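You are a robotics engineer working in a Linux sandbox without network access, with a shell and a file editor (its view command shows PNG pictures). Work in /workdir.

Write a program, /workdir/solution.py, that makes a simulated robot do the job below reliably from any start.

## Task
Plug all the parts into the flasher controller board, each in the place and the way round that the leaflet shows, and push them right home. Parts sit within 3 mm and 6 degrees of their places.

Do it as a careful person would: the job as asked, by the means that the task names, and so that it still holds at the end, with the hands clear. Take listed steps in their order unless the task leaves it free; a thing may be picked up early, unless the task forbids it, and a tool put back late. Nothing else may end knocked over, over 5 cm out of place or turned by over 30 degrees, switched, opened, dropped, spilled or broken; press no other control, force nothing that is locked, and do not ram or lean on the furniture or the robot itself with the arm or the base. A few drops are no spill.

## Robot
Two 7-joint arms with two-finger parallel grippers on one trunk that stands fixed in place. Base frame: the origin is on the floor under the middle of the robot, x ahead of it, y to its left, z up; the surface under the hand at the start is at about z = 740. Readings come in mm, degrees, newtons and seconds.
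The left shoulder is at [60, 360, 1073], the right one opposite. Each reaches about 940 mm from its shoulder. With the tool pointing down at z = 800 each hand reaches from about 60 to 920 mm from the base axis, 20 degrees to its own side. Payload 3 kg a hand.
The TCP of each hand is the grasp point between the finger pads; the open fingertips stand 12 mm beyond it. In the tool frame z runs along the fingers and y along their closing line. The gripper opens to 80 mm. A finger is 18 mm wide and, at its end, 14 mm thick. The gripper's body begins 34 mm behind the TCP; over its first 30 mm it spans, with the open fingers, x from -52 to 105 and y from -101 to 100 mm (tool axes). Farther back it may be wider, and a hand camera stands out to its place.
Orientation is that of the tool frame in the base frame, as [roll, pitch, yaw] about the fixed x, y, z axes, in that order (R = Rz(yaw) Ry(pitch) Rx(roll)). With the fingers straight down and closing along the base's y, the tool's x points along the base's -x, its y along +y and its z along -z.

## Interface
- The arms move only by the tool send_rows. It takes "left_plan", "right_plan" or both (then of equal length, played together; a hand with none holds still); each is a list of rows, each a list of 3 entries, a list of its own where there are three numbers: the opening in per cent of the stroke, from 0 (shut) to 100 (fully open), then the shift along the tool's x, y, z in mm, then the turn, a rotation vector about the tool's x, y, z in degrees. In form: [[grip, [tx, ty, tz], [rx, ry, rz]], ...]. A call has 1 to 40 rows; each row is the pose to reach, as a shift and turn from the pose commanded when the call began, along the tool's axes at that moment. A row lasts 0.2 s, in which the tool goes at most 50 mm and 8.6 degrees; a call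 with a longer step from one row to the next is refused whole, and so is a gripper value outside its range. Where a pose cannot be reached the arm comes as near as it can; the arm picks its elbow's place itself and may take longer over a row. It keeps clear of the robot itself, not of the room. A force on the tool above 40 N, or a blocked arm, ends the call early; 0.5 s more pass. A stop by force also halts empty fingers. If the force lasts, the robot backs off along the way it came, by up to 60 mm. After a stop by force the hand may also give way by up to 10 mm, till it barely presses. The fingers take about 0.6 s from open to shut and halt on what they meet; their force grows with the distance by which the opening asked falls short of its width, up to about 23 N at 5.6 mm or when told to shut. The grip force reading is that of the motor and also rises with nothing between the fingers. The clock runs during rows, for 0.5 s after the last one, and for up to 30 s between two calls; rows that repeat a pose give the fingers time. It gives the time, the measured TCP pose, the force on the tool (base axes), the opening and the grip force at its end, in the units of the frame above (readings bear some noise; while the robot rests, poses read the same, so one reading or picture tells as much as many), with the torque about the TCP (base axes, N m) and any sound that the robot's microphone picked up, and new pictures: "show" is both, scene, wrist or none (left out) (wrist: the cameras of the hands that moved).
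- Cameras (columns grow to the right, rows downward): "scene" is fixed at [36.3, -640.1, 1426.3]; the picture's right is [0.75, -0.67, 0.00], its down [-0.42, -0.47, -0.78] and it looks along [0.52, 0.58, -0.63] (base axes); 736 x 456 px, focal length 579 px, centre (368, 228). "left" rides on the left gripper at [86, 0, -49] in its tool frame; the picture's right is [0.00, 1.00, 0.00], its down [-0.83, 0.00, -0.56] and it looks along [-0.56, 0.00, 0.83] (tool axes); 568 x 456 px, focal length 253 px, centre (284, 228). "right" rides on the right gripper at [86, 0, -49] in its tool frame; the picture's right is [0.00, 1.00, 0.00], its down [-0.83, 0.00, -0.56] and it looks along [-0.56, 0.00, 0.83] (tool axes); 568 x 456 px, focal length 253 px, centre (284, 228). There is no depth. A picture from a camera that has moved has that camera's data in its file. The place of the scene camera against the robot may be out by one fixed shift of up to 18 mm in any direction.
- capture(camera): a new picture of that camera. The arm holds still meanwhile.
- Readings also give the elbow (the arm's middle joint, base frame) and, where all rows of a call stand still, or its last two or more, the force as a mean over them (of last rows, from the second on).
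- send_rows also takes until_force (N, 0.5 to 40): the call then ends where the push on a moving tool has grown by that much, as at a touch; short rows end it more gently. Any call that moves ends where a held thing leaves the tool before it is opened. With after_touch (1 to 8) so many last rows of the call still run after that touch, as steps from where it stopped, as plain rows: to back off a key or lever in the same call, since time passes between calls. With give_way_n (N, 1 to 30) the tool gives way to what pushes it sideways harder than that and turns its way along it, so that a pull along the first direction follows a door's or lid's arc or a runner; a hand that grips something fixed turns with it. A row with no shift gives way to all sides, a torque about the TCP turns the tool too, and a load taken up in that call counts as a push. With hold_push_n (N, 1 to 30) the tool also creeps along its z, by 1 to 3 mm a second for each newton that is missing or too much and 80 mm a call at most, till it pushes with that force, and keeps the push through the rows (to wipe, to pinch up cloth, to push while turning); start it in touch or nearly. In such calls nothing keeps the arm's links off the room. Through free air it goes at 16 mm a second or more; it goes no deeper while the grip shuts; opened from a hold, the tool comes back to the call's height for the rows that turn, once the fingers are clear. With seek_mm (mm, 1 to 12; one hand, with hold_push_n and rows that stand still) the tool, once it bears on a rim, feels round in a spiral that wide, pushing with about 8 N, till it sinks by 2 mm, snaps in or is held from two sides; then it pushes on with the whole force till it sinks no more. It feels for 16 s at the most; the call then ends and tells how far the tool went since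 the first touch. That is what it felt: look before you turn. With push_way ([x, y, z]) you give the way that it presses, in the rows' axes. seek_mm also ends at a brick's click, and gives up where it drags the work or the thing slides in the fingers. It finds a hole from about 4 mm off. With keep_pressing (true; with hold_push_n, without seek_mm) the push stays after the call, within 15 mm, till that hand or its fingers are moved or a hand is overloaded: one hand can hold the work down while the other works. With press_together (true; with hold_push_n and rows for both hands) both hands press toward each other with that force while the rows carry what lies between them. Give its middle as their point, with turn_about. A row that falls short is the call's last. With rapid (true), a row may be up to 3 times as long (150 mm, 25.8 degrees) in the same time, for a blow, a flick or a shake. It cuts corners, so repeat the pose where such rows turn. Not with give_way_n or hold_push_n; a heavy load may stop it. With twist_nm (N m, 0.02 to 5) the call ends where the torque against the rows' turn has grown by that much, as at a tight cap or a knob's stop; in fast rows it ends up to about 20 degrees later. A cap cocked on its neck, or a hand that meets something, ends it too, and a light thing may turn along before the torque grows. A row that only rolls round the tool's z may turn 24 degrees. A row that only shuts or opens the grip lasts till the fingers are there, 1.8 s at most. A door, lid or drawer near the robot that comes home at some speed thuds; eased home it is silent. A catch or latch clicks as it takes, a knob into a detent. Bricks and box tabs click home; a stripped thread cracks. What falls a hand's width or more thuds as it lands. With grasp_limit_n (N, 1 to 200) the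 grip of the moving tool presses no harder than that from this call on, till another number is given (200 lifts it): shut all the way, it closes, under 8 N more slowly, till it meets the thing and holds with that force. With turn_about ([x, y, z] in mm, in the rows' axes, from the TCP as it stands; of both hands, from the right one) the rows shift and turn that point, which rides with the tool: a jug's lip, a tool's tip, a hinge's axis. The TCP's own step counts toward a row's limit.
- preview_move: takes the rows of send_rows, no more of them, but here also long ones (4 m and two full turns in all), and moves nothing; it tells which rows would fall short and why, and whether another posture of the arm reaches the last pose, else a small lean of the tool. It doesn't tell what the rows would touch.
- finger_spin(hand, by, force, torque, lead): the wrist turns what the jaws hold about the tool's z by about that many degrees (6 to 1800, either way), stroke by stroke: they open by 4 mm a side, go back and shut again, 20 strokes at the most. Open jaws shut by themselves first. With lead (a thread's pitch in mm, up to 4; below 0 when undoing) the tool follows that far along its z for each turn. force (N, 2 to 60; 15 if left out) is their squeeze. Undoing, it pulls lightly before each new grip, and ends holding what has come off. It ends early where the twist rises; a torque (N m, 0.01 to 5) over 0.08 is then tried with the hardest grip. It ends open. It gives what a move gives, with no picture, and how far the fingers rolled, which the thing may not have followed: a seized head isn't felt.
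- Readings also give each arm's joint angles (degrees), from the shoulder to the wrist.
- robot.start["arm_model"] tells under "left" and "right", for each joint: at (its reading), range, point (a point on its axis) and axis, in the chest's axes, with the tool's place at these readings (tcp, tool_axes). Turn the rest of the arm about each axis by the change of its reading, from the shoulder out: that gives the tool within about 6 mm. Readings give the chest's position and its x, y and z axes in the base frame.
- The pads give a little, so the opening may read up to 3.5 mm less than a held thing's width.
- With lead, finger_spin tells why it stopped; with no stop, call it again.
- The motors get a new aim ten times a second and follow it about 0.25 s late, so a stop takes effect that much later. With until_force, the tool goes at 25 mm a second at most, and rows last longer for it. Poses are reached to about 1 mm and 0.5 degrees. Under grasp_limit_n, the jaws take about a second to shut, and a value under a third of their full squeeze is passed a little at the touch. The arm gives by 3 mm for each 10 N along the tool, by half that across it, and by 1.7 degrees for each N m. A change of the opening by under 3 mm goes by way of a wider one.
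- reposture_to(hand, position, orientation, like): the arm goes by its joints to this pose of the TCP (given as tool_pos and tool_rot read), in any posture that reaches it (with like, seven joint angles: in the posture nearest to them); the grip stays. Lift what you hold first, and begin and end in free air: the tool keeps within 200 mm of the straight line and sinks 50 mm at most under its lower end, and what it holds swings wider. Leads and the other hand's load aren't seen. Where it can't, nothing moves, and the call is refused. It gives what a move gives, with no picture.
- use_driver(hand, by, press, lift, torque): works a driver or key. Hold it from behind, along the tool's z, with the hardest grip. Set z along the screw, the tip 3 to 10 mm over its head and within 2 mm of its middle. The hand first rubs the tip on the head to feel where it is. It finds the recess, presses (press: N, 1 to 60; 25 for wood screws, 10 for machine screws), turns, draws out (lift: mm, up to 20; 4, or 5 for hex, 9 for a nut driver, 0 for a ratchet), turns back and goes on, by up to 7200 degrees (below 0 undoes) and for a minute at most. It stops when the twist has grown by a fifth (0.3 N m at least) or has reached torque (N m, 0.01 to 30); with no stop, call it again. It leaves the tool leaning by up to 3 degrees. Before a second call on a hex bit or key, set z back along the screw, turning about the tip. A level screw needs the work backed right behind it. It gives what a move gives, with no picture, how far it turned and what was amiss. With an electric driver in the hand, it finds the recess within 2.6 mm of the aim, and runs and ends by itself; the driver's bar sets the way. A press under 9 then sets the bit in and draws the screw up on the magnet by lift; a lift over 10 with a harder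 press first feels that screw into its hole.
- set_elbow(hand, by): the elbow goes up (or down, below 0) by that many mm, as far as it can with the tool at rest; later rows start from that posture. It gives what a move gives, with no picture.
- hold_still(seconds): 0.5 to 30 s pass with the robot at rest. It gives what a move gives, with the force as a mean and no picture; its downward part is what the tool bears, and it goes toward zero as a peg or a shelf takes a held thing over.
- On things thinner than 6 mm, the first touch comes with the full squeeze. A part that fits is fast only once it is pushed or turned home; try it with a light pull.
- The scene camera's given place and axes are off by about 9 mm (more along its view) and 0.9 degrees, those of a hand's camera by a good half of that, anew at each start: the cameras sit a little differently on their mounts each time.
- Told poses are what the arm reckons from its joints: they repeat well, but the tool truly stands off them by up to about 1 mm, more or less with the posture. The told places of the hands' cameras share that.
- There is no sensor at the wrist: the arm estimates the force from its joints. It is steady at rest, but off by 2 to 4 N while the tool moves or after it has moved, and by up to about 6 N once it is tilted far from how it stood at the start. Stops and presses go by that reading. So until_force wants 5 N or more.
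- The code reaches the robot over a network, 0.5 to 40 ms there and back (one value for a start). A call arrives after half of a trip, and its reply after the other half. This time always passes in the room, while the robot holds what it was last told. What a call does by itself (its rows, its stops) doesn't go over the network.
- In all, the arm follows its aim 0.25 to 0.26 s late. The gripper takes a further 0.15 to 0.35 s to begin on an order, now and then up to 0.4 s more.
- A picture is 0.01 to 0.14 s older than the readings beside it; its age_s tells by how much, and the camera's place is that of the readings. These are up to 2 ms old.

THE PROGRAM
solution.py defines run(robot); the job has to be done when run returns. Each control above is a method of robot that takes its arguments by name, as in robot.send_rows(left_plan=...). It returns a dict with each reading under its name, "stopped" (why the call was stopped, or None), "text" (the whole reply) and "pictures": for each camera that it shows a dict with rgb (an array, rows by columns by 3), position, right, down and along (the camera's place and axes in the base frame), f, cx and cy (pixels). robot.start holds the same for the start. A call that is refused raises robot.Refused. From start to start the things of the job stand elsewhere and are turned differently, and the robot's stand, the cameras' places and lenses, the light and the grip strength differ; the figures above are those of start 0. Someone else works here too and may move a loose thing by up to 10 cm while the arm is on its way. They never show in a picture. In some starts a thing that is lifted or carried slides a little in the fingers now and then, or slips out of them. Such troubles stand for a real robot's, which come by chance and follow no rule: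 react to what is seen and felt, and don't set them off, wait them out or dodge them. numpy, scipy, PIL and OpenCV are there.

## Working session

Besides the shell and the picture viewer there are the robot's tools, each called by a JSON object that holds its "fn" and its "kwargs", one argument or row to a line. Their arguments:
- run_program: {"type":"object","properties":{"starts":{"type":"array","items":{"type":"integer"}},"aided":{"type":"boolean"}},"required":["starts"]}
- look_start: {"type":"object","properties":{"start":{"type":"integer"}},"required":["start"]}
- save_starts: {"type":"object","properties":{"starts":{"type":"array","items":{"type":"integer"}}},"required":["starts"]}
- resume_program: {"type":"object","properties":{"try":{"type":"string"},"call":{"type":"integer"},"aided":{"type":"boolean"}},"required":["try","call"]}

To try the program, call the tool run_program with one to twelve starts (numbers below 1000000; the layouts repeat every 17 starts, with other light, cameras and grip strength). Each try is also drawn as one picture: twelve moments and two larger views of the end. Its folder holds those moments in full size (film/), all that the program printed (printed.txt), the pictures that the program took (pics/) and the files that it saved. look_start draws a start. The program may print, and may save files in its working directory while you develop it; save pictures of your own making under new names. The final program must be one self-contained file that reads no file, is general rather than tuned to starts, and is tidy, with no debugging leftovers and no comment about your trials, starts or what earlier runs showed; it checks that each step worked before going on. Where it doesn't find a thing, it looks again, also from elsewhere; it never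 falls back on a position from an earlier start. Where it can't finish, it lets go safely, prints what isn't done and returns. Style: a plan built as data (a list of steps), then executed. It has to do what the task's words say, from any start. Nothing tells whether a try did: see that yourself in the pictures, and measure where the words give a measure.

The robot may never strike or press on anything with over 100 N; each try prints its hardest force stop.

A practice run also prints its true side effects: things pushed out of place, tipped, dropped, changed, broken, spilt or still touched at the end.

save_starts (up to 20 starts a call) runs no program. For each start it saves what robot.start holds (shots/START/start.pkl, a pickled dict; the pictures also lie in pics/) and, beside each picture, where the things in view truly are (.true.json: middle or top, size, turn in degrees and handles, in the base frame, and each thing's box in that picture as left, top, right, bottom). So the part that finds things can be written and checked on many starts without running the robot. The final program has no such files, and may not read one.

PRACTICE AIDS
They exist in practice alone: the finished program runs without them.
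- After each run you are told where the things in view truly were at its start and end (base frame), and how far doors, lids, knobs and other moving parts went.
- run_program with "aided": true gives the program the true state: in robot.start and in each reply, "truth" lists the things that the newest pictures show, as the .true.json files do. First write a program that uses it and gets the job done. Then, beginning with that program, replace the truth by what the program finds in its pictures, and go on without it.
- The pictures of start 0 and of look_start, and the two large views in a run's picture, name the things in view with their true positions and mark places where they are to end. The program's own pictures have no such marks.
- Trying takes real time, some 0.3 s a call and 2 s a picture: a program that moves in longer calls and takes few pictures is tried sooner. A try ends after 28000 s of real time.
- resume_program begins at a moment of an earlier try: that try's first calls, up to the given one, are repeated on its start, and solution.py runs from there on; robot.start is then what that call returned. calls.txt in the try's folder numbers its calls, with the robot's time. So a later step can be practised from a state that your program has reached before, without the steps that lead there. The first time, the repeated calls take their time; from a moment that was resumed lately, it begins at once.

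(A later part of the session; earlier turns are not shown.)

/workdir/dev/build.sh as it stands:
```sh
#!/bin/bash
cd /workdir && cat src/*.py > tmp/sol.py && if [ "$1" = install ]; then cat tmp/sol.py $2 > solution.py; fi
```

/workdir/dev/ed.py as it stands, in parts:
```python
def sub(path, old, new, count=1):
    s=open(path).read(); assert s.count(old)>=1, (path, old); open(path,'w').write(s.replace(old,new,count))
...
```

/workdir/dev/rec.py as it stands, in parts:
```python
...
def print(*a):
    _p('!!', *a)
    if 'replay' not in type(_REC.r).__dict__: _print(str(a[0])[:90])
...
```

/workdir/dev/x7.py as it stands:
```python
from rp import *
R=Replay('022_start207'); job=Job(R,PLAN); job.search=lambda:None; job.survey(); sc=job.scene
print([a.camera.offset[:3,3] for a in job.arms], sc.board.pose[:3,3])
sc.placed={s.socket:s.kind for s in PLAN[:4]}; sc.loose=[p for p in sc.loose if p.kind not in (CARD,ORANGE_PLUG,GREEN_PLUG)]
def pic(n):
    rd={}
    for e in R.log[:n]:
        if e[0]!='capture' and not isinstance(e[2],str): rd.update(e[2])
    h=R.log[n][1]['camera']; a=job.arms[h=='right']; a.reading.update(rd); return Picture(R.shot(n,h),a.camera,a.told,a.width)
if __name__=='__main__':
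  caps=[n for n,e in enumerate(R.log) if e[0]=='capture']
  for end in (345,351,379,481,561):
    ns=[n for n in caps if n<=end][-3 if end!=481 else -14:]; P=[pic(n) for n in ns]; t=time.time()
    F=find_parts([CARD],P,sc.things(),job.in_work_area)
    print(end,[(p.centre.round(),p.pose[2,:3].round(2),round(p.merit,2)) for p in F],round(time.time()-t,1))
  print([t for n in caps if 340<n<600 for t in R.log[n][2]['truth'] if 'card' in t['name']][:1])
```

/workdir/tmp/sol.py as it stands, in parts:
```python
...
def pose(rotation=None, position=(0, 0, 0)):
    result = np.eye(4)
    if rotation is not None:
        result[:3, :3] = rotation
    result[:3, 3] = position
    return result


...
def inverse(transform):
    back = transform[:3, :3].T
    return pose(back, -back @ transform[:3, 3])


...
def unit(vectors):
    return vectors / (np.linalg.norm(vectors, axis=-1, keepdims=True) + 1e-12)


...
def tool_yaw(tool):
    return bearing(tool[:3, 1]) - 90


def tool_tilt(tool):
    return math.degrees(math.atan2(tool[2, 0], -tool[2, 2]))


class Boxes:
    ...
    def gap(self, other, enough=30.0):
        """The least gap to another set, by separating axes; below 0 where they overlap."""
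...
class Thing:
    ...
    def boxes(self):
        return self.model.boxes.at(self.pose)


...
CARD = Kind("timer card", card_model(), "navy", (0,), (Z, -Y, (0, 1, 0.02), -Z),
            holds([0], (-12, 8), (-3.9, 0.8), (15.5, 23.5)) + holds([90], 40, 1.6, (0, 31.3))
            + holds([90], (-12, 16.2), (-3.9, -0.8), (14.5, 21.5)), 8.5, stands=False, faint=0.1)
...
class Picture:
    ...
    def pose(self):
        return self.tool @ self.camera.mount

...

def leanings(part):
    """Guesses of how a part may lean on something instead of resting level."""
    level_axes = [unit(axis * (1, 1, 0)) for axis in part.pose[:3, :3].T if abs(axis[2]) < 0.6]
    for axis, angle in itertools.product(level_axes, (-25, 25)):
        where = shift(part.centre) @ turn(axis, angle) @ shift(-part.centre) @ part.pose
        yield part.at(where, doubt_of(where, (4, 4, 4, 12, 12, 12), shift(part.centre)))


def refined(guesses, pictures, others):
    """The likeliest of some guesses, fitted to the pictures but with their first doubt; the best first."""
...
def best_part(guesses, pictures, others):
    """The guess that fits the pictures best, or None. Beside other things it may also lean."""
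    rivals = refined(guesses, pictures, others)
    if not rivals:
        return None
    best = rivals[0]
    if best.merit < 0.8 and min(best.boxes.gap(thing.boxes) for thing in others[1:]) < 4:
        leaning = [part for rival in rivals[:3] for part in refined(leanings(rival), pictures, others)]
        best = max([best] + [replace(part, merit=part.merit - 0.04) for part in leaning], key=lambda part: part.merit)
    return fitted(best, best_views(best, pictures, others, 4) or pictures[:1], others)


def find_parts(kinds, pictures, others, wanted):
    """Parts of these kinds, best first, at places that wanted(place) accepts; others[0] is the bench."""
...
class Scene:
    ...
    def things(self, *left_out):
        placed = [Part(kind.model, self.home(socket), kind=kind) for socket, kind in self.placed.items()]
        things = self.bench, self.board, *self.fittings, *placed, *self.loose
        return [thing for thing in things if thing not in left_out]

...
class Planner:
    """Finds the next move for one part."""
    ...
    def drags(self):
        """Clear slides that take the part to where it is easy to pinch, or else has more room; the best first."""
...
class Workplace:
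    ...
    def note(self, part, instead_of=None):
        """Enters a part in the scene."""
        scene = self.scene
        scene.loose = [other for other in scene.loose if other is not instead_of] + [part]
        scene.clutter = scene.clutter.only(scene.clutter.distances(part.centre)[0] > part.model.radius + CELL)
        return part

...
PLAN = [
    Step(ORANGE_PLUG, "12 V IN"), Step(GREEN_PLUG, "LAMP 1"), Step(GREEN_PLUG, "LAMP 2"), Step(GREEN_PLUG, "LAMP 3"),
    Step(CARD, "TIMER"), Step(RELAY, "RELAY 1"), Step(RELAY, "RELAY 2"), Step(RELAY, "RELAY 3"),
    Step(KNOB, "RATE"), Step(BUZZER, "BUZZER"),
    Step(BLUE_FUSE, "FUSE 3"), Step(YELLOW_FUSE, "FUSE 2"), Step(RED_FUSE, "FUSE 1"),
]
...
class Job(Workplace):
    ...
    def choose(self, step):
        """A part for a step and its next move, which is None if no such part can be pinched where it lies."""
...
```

```bash
cd /workdir; cat src/h_plan.py
```

```text
# ----------------------------------------------------------------------------------------------
# Planning how a part is taken and put
# ----------------------------------------------------------------------------------------------

HOVER = 50.0
EASY_REACH = 560.0
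PLAIN_TILTS = (-30, -22, -15, 0, 15, 22, 30)
TIPPING_TILTS = (-44, -40, -36, -33, -30, -27, 38, 42, 45, 48, 50, 52, 55, 58)


@dataclass(eq=False)
class Scene:
    """What is known to be on the bench.

    placed: the kind of part in each socket that is done. free: the cells where a part may be set down.
    """
    board: Thing
    placed: dict
    fittings: list = field(default_factory=list)
    loose: list = field(default_factory=list)
    clutter: Boxes = field(default_factory=Boxes)
    free: np.ndarray = None

    def __post_init__(self):
        self.level = self.board.pose[2, 3] - BOARD_HEIGHT
        self.bench = Thing(BENCH, shift(0, 0, self.level))

    def board_shows_in(self, picture):
        corners = apply(self.board.pose, list(itertools.product((-80, 80), (-40, 40), [0])))
        return picture.inside(picture.project(corners)).all()

    def home(self, socket):
        return self.board.pose @ shift(SOCKETS[socket][0])

    def things(self, *left_out):
        placed = [Part(kind.model, self.home(socket), kind=kind) for socket, kind in self.placed.items()]
        things = self.bench, self.board, *self.fittings, *placed, *self.loose
        return [thing for thing in things if thing not in left_out]

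    def obstacles(self, *left_out):
        """The boxes of everything but the bench itself."""
        return sum((thing.boxes for thing in self.things(self.bench, *left_out)), self.clutter + TRUNK)

    def inland(self, places):
        """How far places are from the bench's edges and from clutter."""
        cells = cv2.distanceTransform(np.pad(np.uint8(self.free), 1), cv2.DIST_L2, 3)
        return CELL * sample(cells, (places[..., :2] - CELLS[0, 0]) / CELL + 1)

    def spots(self, near, obstacles):
        """Roomy places on the bare bench, well apart, those in easy reach and near a point first."""
        places = CELLS[::2, ::2][self.inland(CELLS[::2, ::2]) > 60]
        places = np.c_[places, np.full(len(places), self.level)]
        room = obstacles.distances(places + 10 * Z).min(1)
        costs = np.hypot(1.5 * (places[:, 0] - EASY_REACH), places[:, 1] - near[1]) - 5 * np.minimum(room, 70)
        chosen = []
        for number in np.argsort(costs):
            if len(chosen) < 7 and room[number] > 38 and all(math.dist(places[number], other) > 80 for other in chosen):
                chosen.append(places[number])
        return chosen


@dataclass(eq=False)
class Grasp:
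    """A way to take a part.

    pick: the tool's pose. held: the part's pose in the tool's axes once it is pinched.
    span: the room that the part takes between the open fingers. grounded: whether they go down till they touch.
    """
    hold: Hold
    pick: np.ndarray
    held: np.ndarray
    span: float
    grounded: bool
    worth: float
    opening: float = 0.0

    @property
    def width(self):
        return self.hold.size[1]


@dataclass(eq=False)
class Move:
    """A part's way to a goal pose: into its socket, or to a spot from which that is easier."""
    arm: Arm
    grasp: Grasp
    goal: np.ndarray
    plugs_in: bool
    course: "Course" = None


def pinched(held, hold):
    """A part's pose in the tool's axes, squared up and centred as the closing fingers leave it."""
    frame = held @ hold.frame
    axis = frame[:3, 1] * np.sign(frame[1, 1])
    squaring = turn(unit(np.cross(axis, Y)), angle_between(axis, Y))
    return shift(frame[:3, 3] * (1, 0, 1)) @ squaring @ shift(-frame[:3, 3]) @ held


def grasps_of(part, tilts, skews=(0,), holds=None):
    """All ways to pinch a part where it lies, with the fingers closing level; askew, they may turn it as they shut."""
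    corners = apply(part.pose, part.model.corners)
    for hold, half_turn, skew in itertools.product(holds or part.kind.holds, (0, 180), skews):
        frame = part.pose @ hold.frame
        if abs(frame[2, 1]) > 0.3:
            continue
        yaw = bearing(frame[:3, 1]) - 90 + half_turn + skew
        level = inverse(shift(frame[:3, 3]) @ turn(Z, yaw))
        box = apply(level @ frame, list(itertools.product(*zip(-hold.size / 2, hold.size / 2))))
        beyond = np.abs(apply(inverse(frame), corners)[:, 1]) > hold.size[1] / 2 + 3
        floor = (corners[beyond, 2].max() if beyond.any() else corners[:, 2].min()) - frame[2, 3]
        face, across = cv2.convexHull(np.float32(box[:, ::2])), apply(level, corners[~beyond])[:, 1]
        span, aside, slant = np.ptp(across), (across.min() + across.max()) / 2, abs(skew) / 15 + 3 * abs(frame[2, 1])
        depths = np.arange(max(floor + 0.3, box[:, 2].min() - 2), box[:, 2].max() - 2, 2.0)[::-1][:8]
        for tilt in tilts:
            pad = apply(tool_pose((0, 0, 0), 0, tilt), np.insert(PAD_OUTLINE, 1, 0, axis=1))[:, ::2]
            lean = math.sin(math.radians(tilt))
            for depth, along in itertools.product(depths, np.arange(-3, 13.1, 2) * np.sign(lean) if tilt else (0,)):
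                offset = np.array([along, depth - pad[:, 1].min()])
                area, patch = cv2.intersectConvexConvex(np.float32(pad + offset), face)
                if area > (0.2 + abs(skew) / 60) * min(cv2.contourArea(face), 180):
                    pick = inverse(level) @ tool_pose((offset[0], aside, offset[1]), 0, tilt)
                    middle = apply(inverse(level @ part.pose), np.insert(patch.mean(axis=(0, 1)), 1, 0))
                    worth = 2 * math.log(min(area, 170)) - 0.15 * math.hypot(*middle[:2]) - slant
                    yield Grasp(hold, pick, pinched(inverse(pick) @ part.pose, hold), span, depth < floor + 1, worth)


def comfort(tool, fingers, obstacles, level):
    """How roomy and easy a pose of the hand is; minus infinity where it would touch something."""
    tilt, body, fingers = tool_tilt(tool), HAND_BODY.at(tool), fingers.at(tool)
    over_bench, tips_over_bench = body.lowest - level, fingers.lowest - level
    if over_bench < 2.5 or tips_over_bench < -0.6:
        return -np.inf
    finger_gap = fingers.gap(obstacles, 5)
    body_gap = min(body.gap(obstacles, 14), over_bench) if finger_gap > 0.9 else 0
    if body_gap < 2.5:
        return -np.inf
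    return math.log(finger_gap) + math.log(body_gap) + 0.1 * min(tips_over_bench, 4) - abs(tilt) / 50


def has_room(tool, fingers, scene):
    """Whether the hand would touch nothing at a pose."""
    hand = (HAND_BODY + fingers).at(tool)
    return hand.lowest > scene.level - 4 and hand.gap(scene.obstacles()) > -1.5


def awkwardness(arm, tool):
    """What counts against an arm for a pose: reaching across, and turning its wrist far."""
    yaw = wrap(tool_yaw(tool) + 65 * arm.side) - 65 * arm.side
    return max(60 - arm.side * tool[1, 3], 0) / 200 + (abs(yaw + 20 * arm.side) / 150) ** 2


def repeats(tool, tried):
    """How many of the poses tried are much like this one."""
    return sum(np.abs(step_between(tool, other)).max() < 10 for other in tried if distance(tool, other) < 10)


def hover_over(tool):
    return raised(tool, HOVER)


def routes(start, goal, boxes, obstacles):
    """Paths that go up, across and down with boxes that ride with the tool kept clear; the lowest first."""
    short = wrap(tool_yaw(goal) - tool_yaw(start))
    margin = min(15, *(max(boxes.at(where).gap(obstacles), 3) + 4 for where in (start, goal)))
    swings = [short] + [short - math.copysign(360, short)] * (abs(short) > 30)
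    for level in min(start[2, 3], goal[2, 3]) + np.array([0, 25, 55, 100, 160, 230]):
        above, over = (raised(where, max(level - where[2, 3], 0)) for where in (start, goal))
        for swing, upright in itertools.product(swings, (False, True)):
            halfway = tool_pose((above + over)[:3, 3] / 2, tool_yaw(start) + swing / 2)
            legs = [(above, halfway, swing / 2), (halfway, over, swing / 2)] if upright else [(above, over, swing)]
            across = [where for leg in legs for where in glide(*leg)]
            if all(boxes.at(where).gap(obstacles) >= margin for where in across):
                yield [where for leg in (glide(start, above), across, glide(over, goal)) for where in leg + leg[-1:]]


@dataclass(eq=False)
class Course:
    """A hand's path, with the postures in which its arm gets through, as they are first and last; false if none.

    caution: 1 for a plan, which needs something to spare, and 0 for a move that is about to be made.
    """
    arm: Arm
    obstacles: Boxes
    level: float
    path: list
    first: np.ndarray
    last: np.ndarray
    caution: int

    @classmethod
    def from_here(cls, arm, scene, left_out=None):
        joints = arm.joints[None]
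        return cls(arm, scene.obstacles(left_out) + arm.keep_out, scene.level, [arm.tool], joints, joints, 0)

    @classmethod
    def afresh(cls, arm, scene, tool, left_out=None):
        """Begins at the ready pose for another pose, in any posture."""
        joints = arm.postures_at(arm.ready_for(tool))
        return cls(arm, scene.obstacles(left_out) + arm.keep_out, scene.level, [arm.ready_for(tool)], joints, joints, 1)

    def __bool__(self):
        return len(self.first) > 0

    def along(self, path):
        """Keeps the postures that reach all along a path, whip no joint round and keep the links clear."""
        linkage, first, last = self.arm.linkage, self.first, self.last
        for target in path:
            joints, good = linkage.solve(last, target, 3)
            links = linkage.links(joints)
            room = np.minimum(self.obstacles.distances(links).min(1).reshape(-1, 3), links[..., 2] - self.level).min(1)
            good &= np.abs(joints - last).max(1) < 26 - 3 * self.caution
            good &= linkage.spare(joints) > 2 + 4 * self.caution
            good &= room > LINK_RADIUS + 8 * self.caution
            first, last = first[good], joints[good]
            if not good.any():
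                break
        return replace(self, path=self.path + path, first=first, last=last)

    def to(self, goal, carried, dip=0.0):
        """Goes on to a pose with the fingers and what they hold, so that the tool can go down by dip from there."""
        dive = glide(goal, raised(goal, -dip))
        for path in itertools.islice(routes(self.path[-1], goal, HAND_BODY + carried, self.obstacles), 8 * bool(self)):
            further = self.along(path + dive + dive[::-1] + [goal])
            if further:
                return replace(further, path=self.path + path)
        return replace(self, first=self.first[:0], last=self.last[:0])

    def over(self, tool, carried):
        return self.to(hover_over(tool), carried, HOVER)

    def away(self, carried):
        return self.to(self.arm.ready_for(self.path[-1]), carried)


class Planner:
    """Finds the next move for one part."""

    def __init__(self, scene, arms, part, socket, tried):
        self.scene, self.arms, self.part, self.tried = scene, arms, part, tried
        self.left_out, self.obstacles, self.level = part, scene.obstacles(part), scene.level
        self.homes = [scene.home(socket) @ turn(Z, yaw) for yaw in part.kind.turns]
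        self.visited = {}

    def near(self, where):
        return self.obstacles.within(where[:3, 3], 330)

    def picks(self, grasps):
        """The grasps for which there is room, with the opening to come with; the best of each direction."""
        best, around = {}, self.near(self.part.pose)
        for grasp in sorted(grasps, key=lambda grasp: -grasp.worth):
            key = round(tool_yaw(grasp.pick)), round(tool_tilt(grasp.pick))
            record = best[key].worth if key in best else -np.inf
            if grasp.worth + 6 <= record or not any(arm.reaches(grasp.pick) for arm in self.arms):
                continue
            rating, margin = max((comfort(grasp.pick, finger_boxes(round(grasp.span + 2 * margin)), around, self.level)
                                  + math.log(margin), margin) for margin in (2, 4.5))
            rating -= 2 * repeats(grasp.pick, self.tried)
            if grasp.worth + rating > record:
                best[key] = replace(grasp, worth=grasp.worth + rating, opening=grasp.span + 2 * margin)
        return list(best.values())

    def put_comfort(self, grasp, goal, around):
        put = goal @ inverse(grasp.held)
        fingers = finger_boxes(round(grasp.width)) + finger_boxes(round(grasp.width + RELEASE))
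        if not -48 < tool_tilt(put) < 66 or abs(put[2, 1]) > 0.1:
            return -np.inf
        return comfort(put, fingers, around, self.level) - 3 * repeats(put, self.tried)

    def first_leg(self, arm, grasp):
        """The course up to where the part is taken."""
        key = arm.name, grasp.pick.tobytes()
        if key not in self.visited:
            course = Course.afresh(arm, self.scene, grasp.pick, self.left_out)
            self.visited[key] = course.over(grasp.pick, finger_boxes(round(grasp.opening)))
        return self.visited[key]

    def works(self, move):
        """Gives a move its course to the part, on to the goal and away; tells whether there is one."""
        fingers = finger_boxes(round(move.grasp.width))
        carried = fingers + self.part.model.boxes.at(move.grasp.held)
        course = self.first_leg(move.arm, move.grasp)
        move.course = course.over(move.goal @ inverse(move.grasp.held), carried).away(fingers)
        return bool(move.course)

    def ranked(self, options, plugs_in):
        """Moves for pairs of grasp and goal with their ratings, the best first."""
        rated_moves = [(rating - awkwardness(arm, grasp.pick) - awkwardness(arm, goal @ inverse(grasp.held)),
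                        Move(arm, grasp, goal, plugs_in))
                       for rating, grasp, goal in options if rating > -np.inf for arm in self.arms
                       if arm.reaches(grasp.pick) and arm.reaches(goal @ inverse(grasp.held))]
        return [move for _, move in sorted(rated_moves, key=lambda pair: -pair[0])]

    def direct(self):
        """The best move that takes the part straight into its socket, or None."""
        if self.part.kind is BUZZER and not self.part.blades_seen:
            return None
        around = self.near(self.homes[0])
        for tilts in ((0,), (-30, -15, 15, 30)) if self.part.upright else (TIPPING_TILTS,):
            options = []
            for home in self.homes[:2] if len(self.homes) < 3 else self.homes[::3]:
                grasps = [replace(grasp, worth=grasp.worth + self.put_comfort(grasp, home, around))
                          for grasp in grasps_of(self.part, tilts)]
                options += [(grasp.worth, grasp, home) for grasp in self.picks(grasps)]
            move = next(filter(self.works, self.ranked(options, True)[:12]), None)
            if move:
                return move
        return None

    def to_spots(self, rest, *ways):
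        """Moves that work and that set the part down in the open, resting like that; the best first."""
        flat, options, tried = shift(0, 0, self.level) @ rest, [], []
        grasps = [replace(grasp, worth=grasp.worth + self.put_comfort(grasp, flat, Boxes()))
                  for grasp in grasps_of(self.part, *ways)]
        grasps = (grasp for grasp in sorted(self.picks(grasps), key=lambda grasp: -grasp.worth)[:30]
                  if any(arm.reaches(grasp.pick) and self.first_leg(arm, grasp) for arm in self.arms))
        grasps = list(itertools.islice(grasps, 8))
        spots = self.scene.spots((self.part.centre + 2 * self.homes[0][:3, 3]) / 3, self.obstacles) if grasps else []
        for number, spot in enumerate(spots):
            around = self.near(shift(spot))
            for goal in (shift(spot) @ turn(Z, yaw) @ rest for yaw in range(0, 360, 45)):
                options += [(grasp.worth + self.put_comfort(grasp, goal, around) - 0.2 * number, grasp, goal)
                            for grasp in grasps]
        for move in self.ranked(options, False):
            like_it = sum(1 + (move.goal is other.goal) for other in tried
                          if np.allclose(move.goal[:3, :3], other.goal[:3, :3]))
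            if like_it < 1 + len(tried) // 6 and len(tried) < 36 and self.first_leg(move.arm, move.grasp):
                tried.append(move)
                if self.works(move):
                    yield move

    def on_a_side(self):
        """Moves that tip the part on to a side; the hand has to stay a little higher than the part comes to lie."""
        sides = [rest for rest in self.part.kind.rests if abs(rest[2, 2]) < 0.5]
        return itertools.chain.from_iterable(self.to_spots(raised(rest, 4), TIPPING_TILTS) for rest in sides)

    def turning_over(self):
        """Moves that bring the part a quarter turn nearer to standing on the bench."""
        if self.part.pose[2, 2] < -0.5:
            return self.on_a_side()
        stands = self.part.kind.stands and not self.part.upright
        return self.to_spots(self.part.kind.rests[0], TIPPING_TILTS) if stands else iter(())

    def shifting(self):
        """Moves that bring the part into the open, resting as it does if it can."""
        if self.part.upright and not self.part.kind.stands:
            return self.on_a_side()
        as_it_lies = max(self.part.kind.rests, key=lambda rest: rest[2, :3] @ self.part.pose[2, :3])
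        ways = itertools.product(([0], (-10, 10, -20, 20), (-30, 30)), (None, [self.part.kind.lengthwise]))
        return itertools.chain.from_iterable(self.to_spots(raised(as_it_lies, 1), PLAIN_TILTS, *way) for way in ways)

    def toppling(self):
        """Moves that stand a card, which lies on its chip, on an edge so that it falls over on its back."""
        on_its_chip = self.part.kind is CARD and self.part.pose[2, 1] > 0.5
        leanings = [raised(CARD.resting((0, -0.14, end)), 4) for end in (1, -1) if on_its_chip]
        return itertools.chain.from_iterable(self.to_spots(rest, TIPPING_TILTS) for rest in leanings)

    def supposing(self, where):
        """The planner for the part at another pose."""
        later = copy.copy(self)
        later.part = self.part.at(where)
        return later

    def leads_on(self, move):
        """Whether the part could be turned over or plugged in from where a move leaves it."""
        later = self.supposing(self.part.at(move.goal).settled_on(self.level).pose)
        later.part.blades_seen = later.part.upright
        return any(later.turning_over()) or bool(later.direct()) or any(later.toppling())

    def next_move(self):
        """The first move of the shortest way into the socket, or else any move; None if there is none."""
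        turns, spare_turns = itertools.tee(itertools.islice(self.turning_over(), 12))
        shifts, spare_shifts = itertools.tee(itertools.islice(self.shifting(), 20))
        detours = itertools.chain(self.toppling(), filter(self.leads_on, shifts), spare_turns, spare_shifts)
        return next(filter(self.leads_on, turns), None) or self.direct() or next(detours, None)

    def ease(self):
        """The worth of the best square pinch of the part, or 0 if there is no room for any."""
        grasps = grasps_of(self.part, (-15, 0, 15, 22), holds=[*self.part.kind.holds, self.part.kind.lengthwise])
        return max((grasp.worth for grasp in self.picks(grasps)), default=0)

    def drags(self):
        """Clear slides that take the part to where it is easy to pinch, or else has more room; the best first."""
        def room(onward):
            return self.part.boxes.at(shift(onward + Z)).gap(self.obstacles, 30)

        rated_slides, at_first = [], room(0 * X)
        for way in range(0, 360, 20):
            slides = np.outer(np.arange(10, 141, 10), rotation_by(Z * way) @ X)
            slides = list(itertools.takewhile(lambda onward: room(onward) > min(at_first - 0.5, 4), slides))
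            eases = [self.supposing(shift(onward) @ self.part.pose).ease() for onward in slides[1::2]]
            for onward, ease, ease_before in zip(slides[1::2], eases, [0] + eases):
                rating = ease + ease_before / 3 + room(onward) / 10 - np.linalg.norm(onward) / 30
                if self.scene.inland((self.part.centre + onward)[None])[0] > 25:
                    rated_slides.append((rating - abs(self.part.centre[0] + onward[0] - EASY_REACH) / 100, onward))
        return [onward for _, onward in sorted(rated_slides, key=lambda pair: -pair[0])]
```

```bash
cd /workdir/dev; cat ed.py; python3 - <<'EOF'
from ed import *
sub(f,'''def leanings(part):
    """Guesses of how a part may lean on something instead of resting level."""
    level_axes = [unit(axis * (1, 1, 0)) for axis in part.pose[:3, :3].T if abs(axis[2]) < 0.6]
    for axis, angle in itertools.product(level_axes, (-25, 25)):''','''def leanings(part, lean=25):
    """Guesses of how a part may lean on something instead of resting level."""
    level_axes = [unit(axis * (1, 1, 0)) for axis in part.pose[:3, :3].T if abs(axis[2]) < 0.6]
    for axis, angle in itertools.product(level_axes, (-lean, lean)):''')
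sub(f,'''    """The guess that fits the pictures best, or None. Beside other things it may also lean."""
    rivals = refined(guesses, pictures, others)
    if not rivals:
        return None
    best = rivals[0]
    if best.merit < 0.8 and min(best.boxes.gap(thing.boxes) for thing in others[1:]) < 4:
''','''    """The guess that fits the pictures best, or None. Beside other things it may also lean, a card steeply."""
    def propped(part):
        return min(part.boxes.gap(thing.boxes) for thing in others[1:]) < 4

    steep = [part for guess in guesses if guess.kind is CARD and propped(guess) for part in leanings(guess, 45)]
    rivals = refined(guesses + steep, pictures, others)
    if not rivals:
        return None
    best = rivals[0]
    if best.merit < 0.8 and propped(best):
''')
EOF
timeout 500 python3 x7.py
```

```text
def sub(path, old, new, count=1):
    s=open(path).read(); assert s.count(old)>=1, (path, old); open(path,'w').write(s.replace(old,new,count))
def between(path, a, b, new):
    s=open(path).read(); i=s.index(a); j=s.index(b,i) if b else len(s); open(path,'w').write(s[:i]+new+s[j:])
a,b,c,d,e,f,g,h,i,j=sorted(__import__('glob').glob('/workdir/src/*.py'))[:10]
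[array([-0.15,  0.18,  0.23]), array([ 0.15, -0.18, -0.24])] [682.99 -79.82 766.75]
345 [(array([ 758., -140.,  758.]), array([ 0.  , -0.61, -0.79]), np.float64(0.75))] 2.7
351 [] 1.9
379 [] 0.5
481 [] 6.1
561 [] 0.8
[{'name': 'timer card', 'centre': [758.0, -140.0, 757.0], 'size': [40.0, 5.0, 40.0], 'yaw': -90.0, 'tilt': 142, 'foot_top_z': [740.0, 775.0]}]
```

```bash
cd /workdir/dev; cat > x9.py <<'EOF'
from x7 import *
P=[pic(n) for n in (341,343,345)]
card=find_parts([CARD],P,sc.things(),job.in_work_area)[0]; job.note(card)
t=time.time(); part,m=job.choose(PLAN[4]); print(time.time()-t)
if m:
    put=m.goal@inverse(m.grasp.held); print(m.arm.name,m.plugs_in,tool_yaw(m.grasp.pick),tool_tilt(m.grasp.pick),tool_yaw(put),tool_tilt(put),m.grasp.width,m.goal)
else: print([d.round() for d in Planner(sc,job.arms,card,'TIMER',[]).drags()[:5]])
EOF
timeout 500 python3 x9.py
```

```text
[array([-0.15,  0.18,  0.23]), array([ 0.15, -0.18, -0.24])] [682.99 -79.82 766.75]
1.542135238647461
right False -0.047914003084869705 -7.016709298534876e-15 44.999999999963734 37.381229324774324 40.0 [[   0.71   -0.71   -0.    532.87]
 [  -0.71   -0.71   -0.   -211.13]
 [   0.      0.     -1.    772.45]
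 [   0.      0.      0.      1.  ]]
```

```bash
cd /workdir; ls runs | grep -E '^01[89]' | tr '\n' ' '; dev/build.sh install dev/rec.py; awk 'length>120' tmp/sol.py; cd dev; timeout 570 python3 u8.py $(ls ../runs | grep -E '^018')
```

```text
018_start102 018_start103 018_start105 018_start106 018_start107 018_start109 018_start110 018_start111 018_start112 018_start113 018_start114 018_start130 019_start104 019_start108 019_start115 019_start116 019_start117 019_start118 019_start119 019_start120 019_start123 019_start127 019_start128 019_start131 018_start102 77s missing [] leads [[592.0, -477.0, 748.0]]
018_start103 77s missing [] leads [[754.0, -373.0, 748.0]]
018_start105 69s missing [] leads [[778.0, -474.0, 748.0]]
018_start106 65s missing [] leads [[644.0, -272.0, 748.0]]
018_start107 81s missing [] leads []
018_start109 53s missing [] leads [[796.0, -479.0, 748.0]]
   green plug [625.0, 162.0, 748.0] off [-0.3  0.2  0.1] tilt 90/90 dyaw -116 merit 0.80
   green plug [873.0, -323.0, 751.0] off [ 0.5 -0.4  0.6] tilt 0/0 dyaw -1 merit 0.64
   timer card [793.0, -333.0, 769.0] off [ 0.8  0.8 -0.5] tilt 5/3 dyaw 1 merit 0.60
018_start110 73s missing [] leads []
   timer card [612.0, -154.0, 769.0] off [ 1.1 -0.1 -0.7] tilt 3/3 dyaw -0 merit 0.58
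018_start111 67s missing [] leads [[729.0, -330.0, 748.0], [698.0, -323.0, 748.0]]
018_start112 77s missing [] leads []
   timer card [716.0, -293.0, 769.0] off [ 0.9 -0.  -0.7] tilt 4/3 dyaw 0 merit 0.62
   yellow fuse [398.0, -292.0, 742.0] off [ 0.5 -0.5  0.4] tilt 88/88 dyaw -1 merit 0.60
018_start113 72s missing [] leads []
018_start114 83s missing [] leads [[644.0, -322.0, 748.0]]
   timer card [625.0, -165.0, 769.0] off [-0.  -0.3 -0.1] tilt 5/3 dyaw -0 merit 0.65
018_start130 70s missing [] leads []
```

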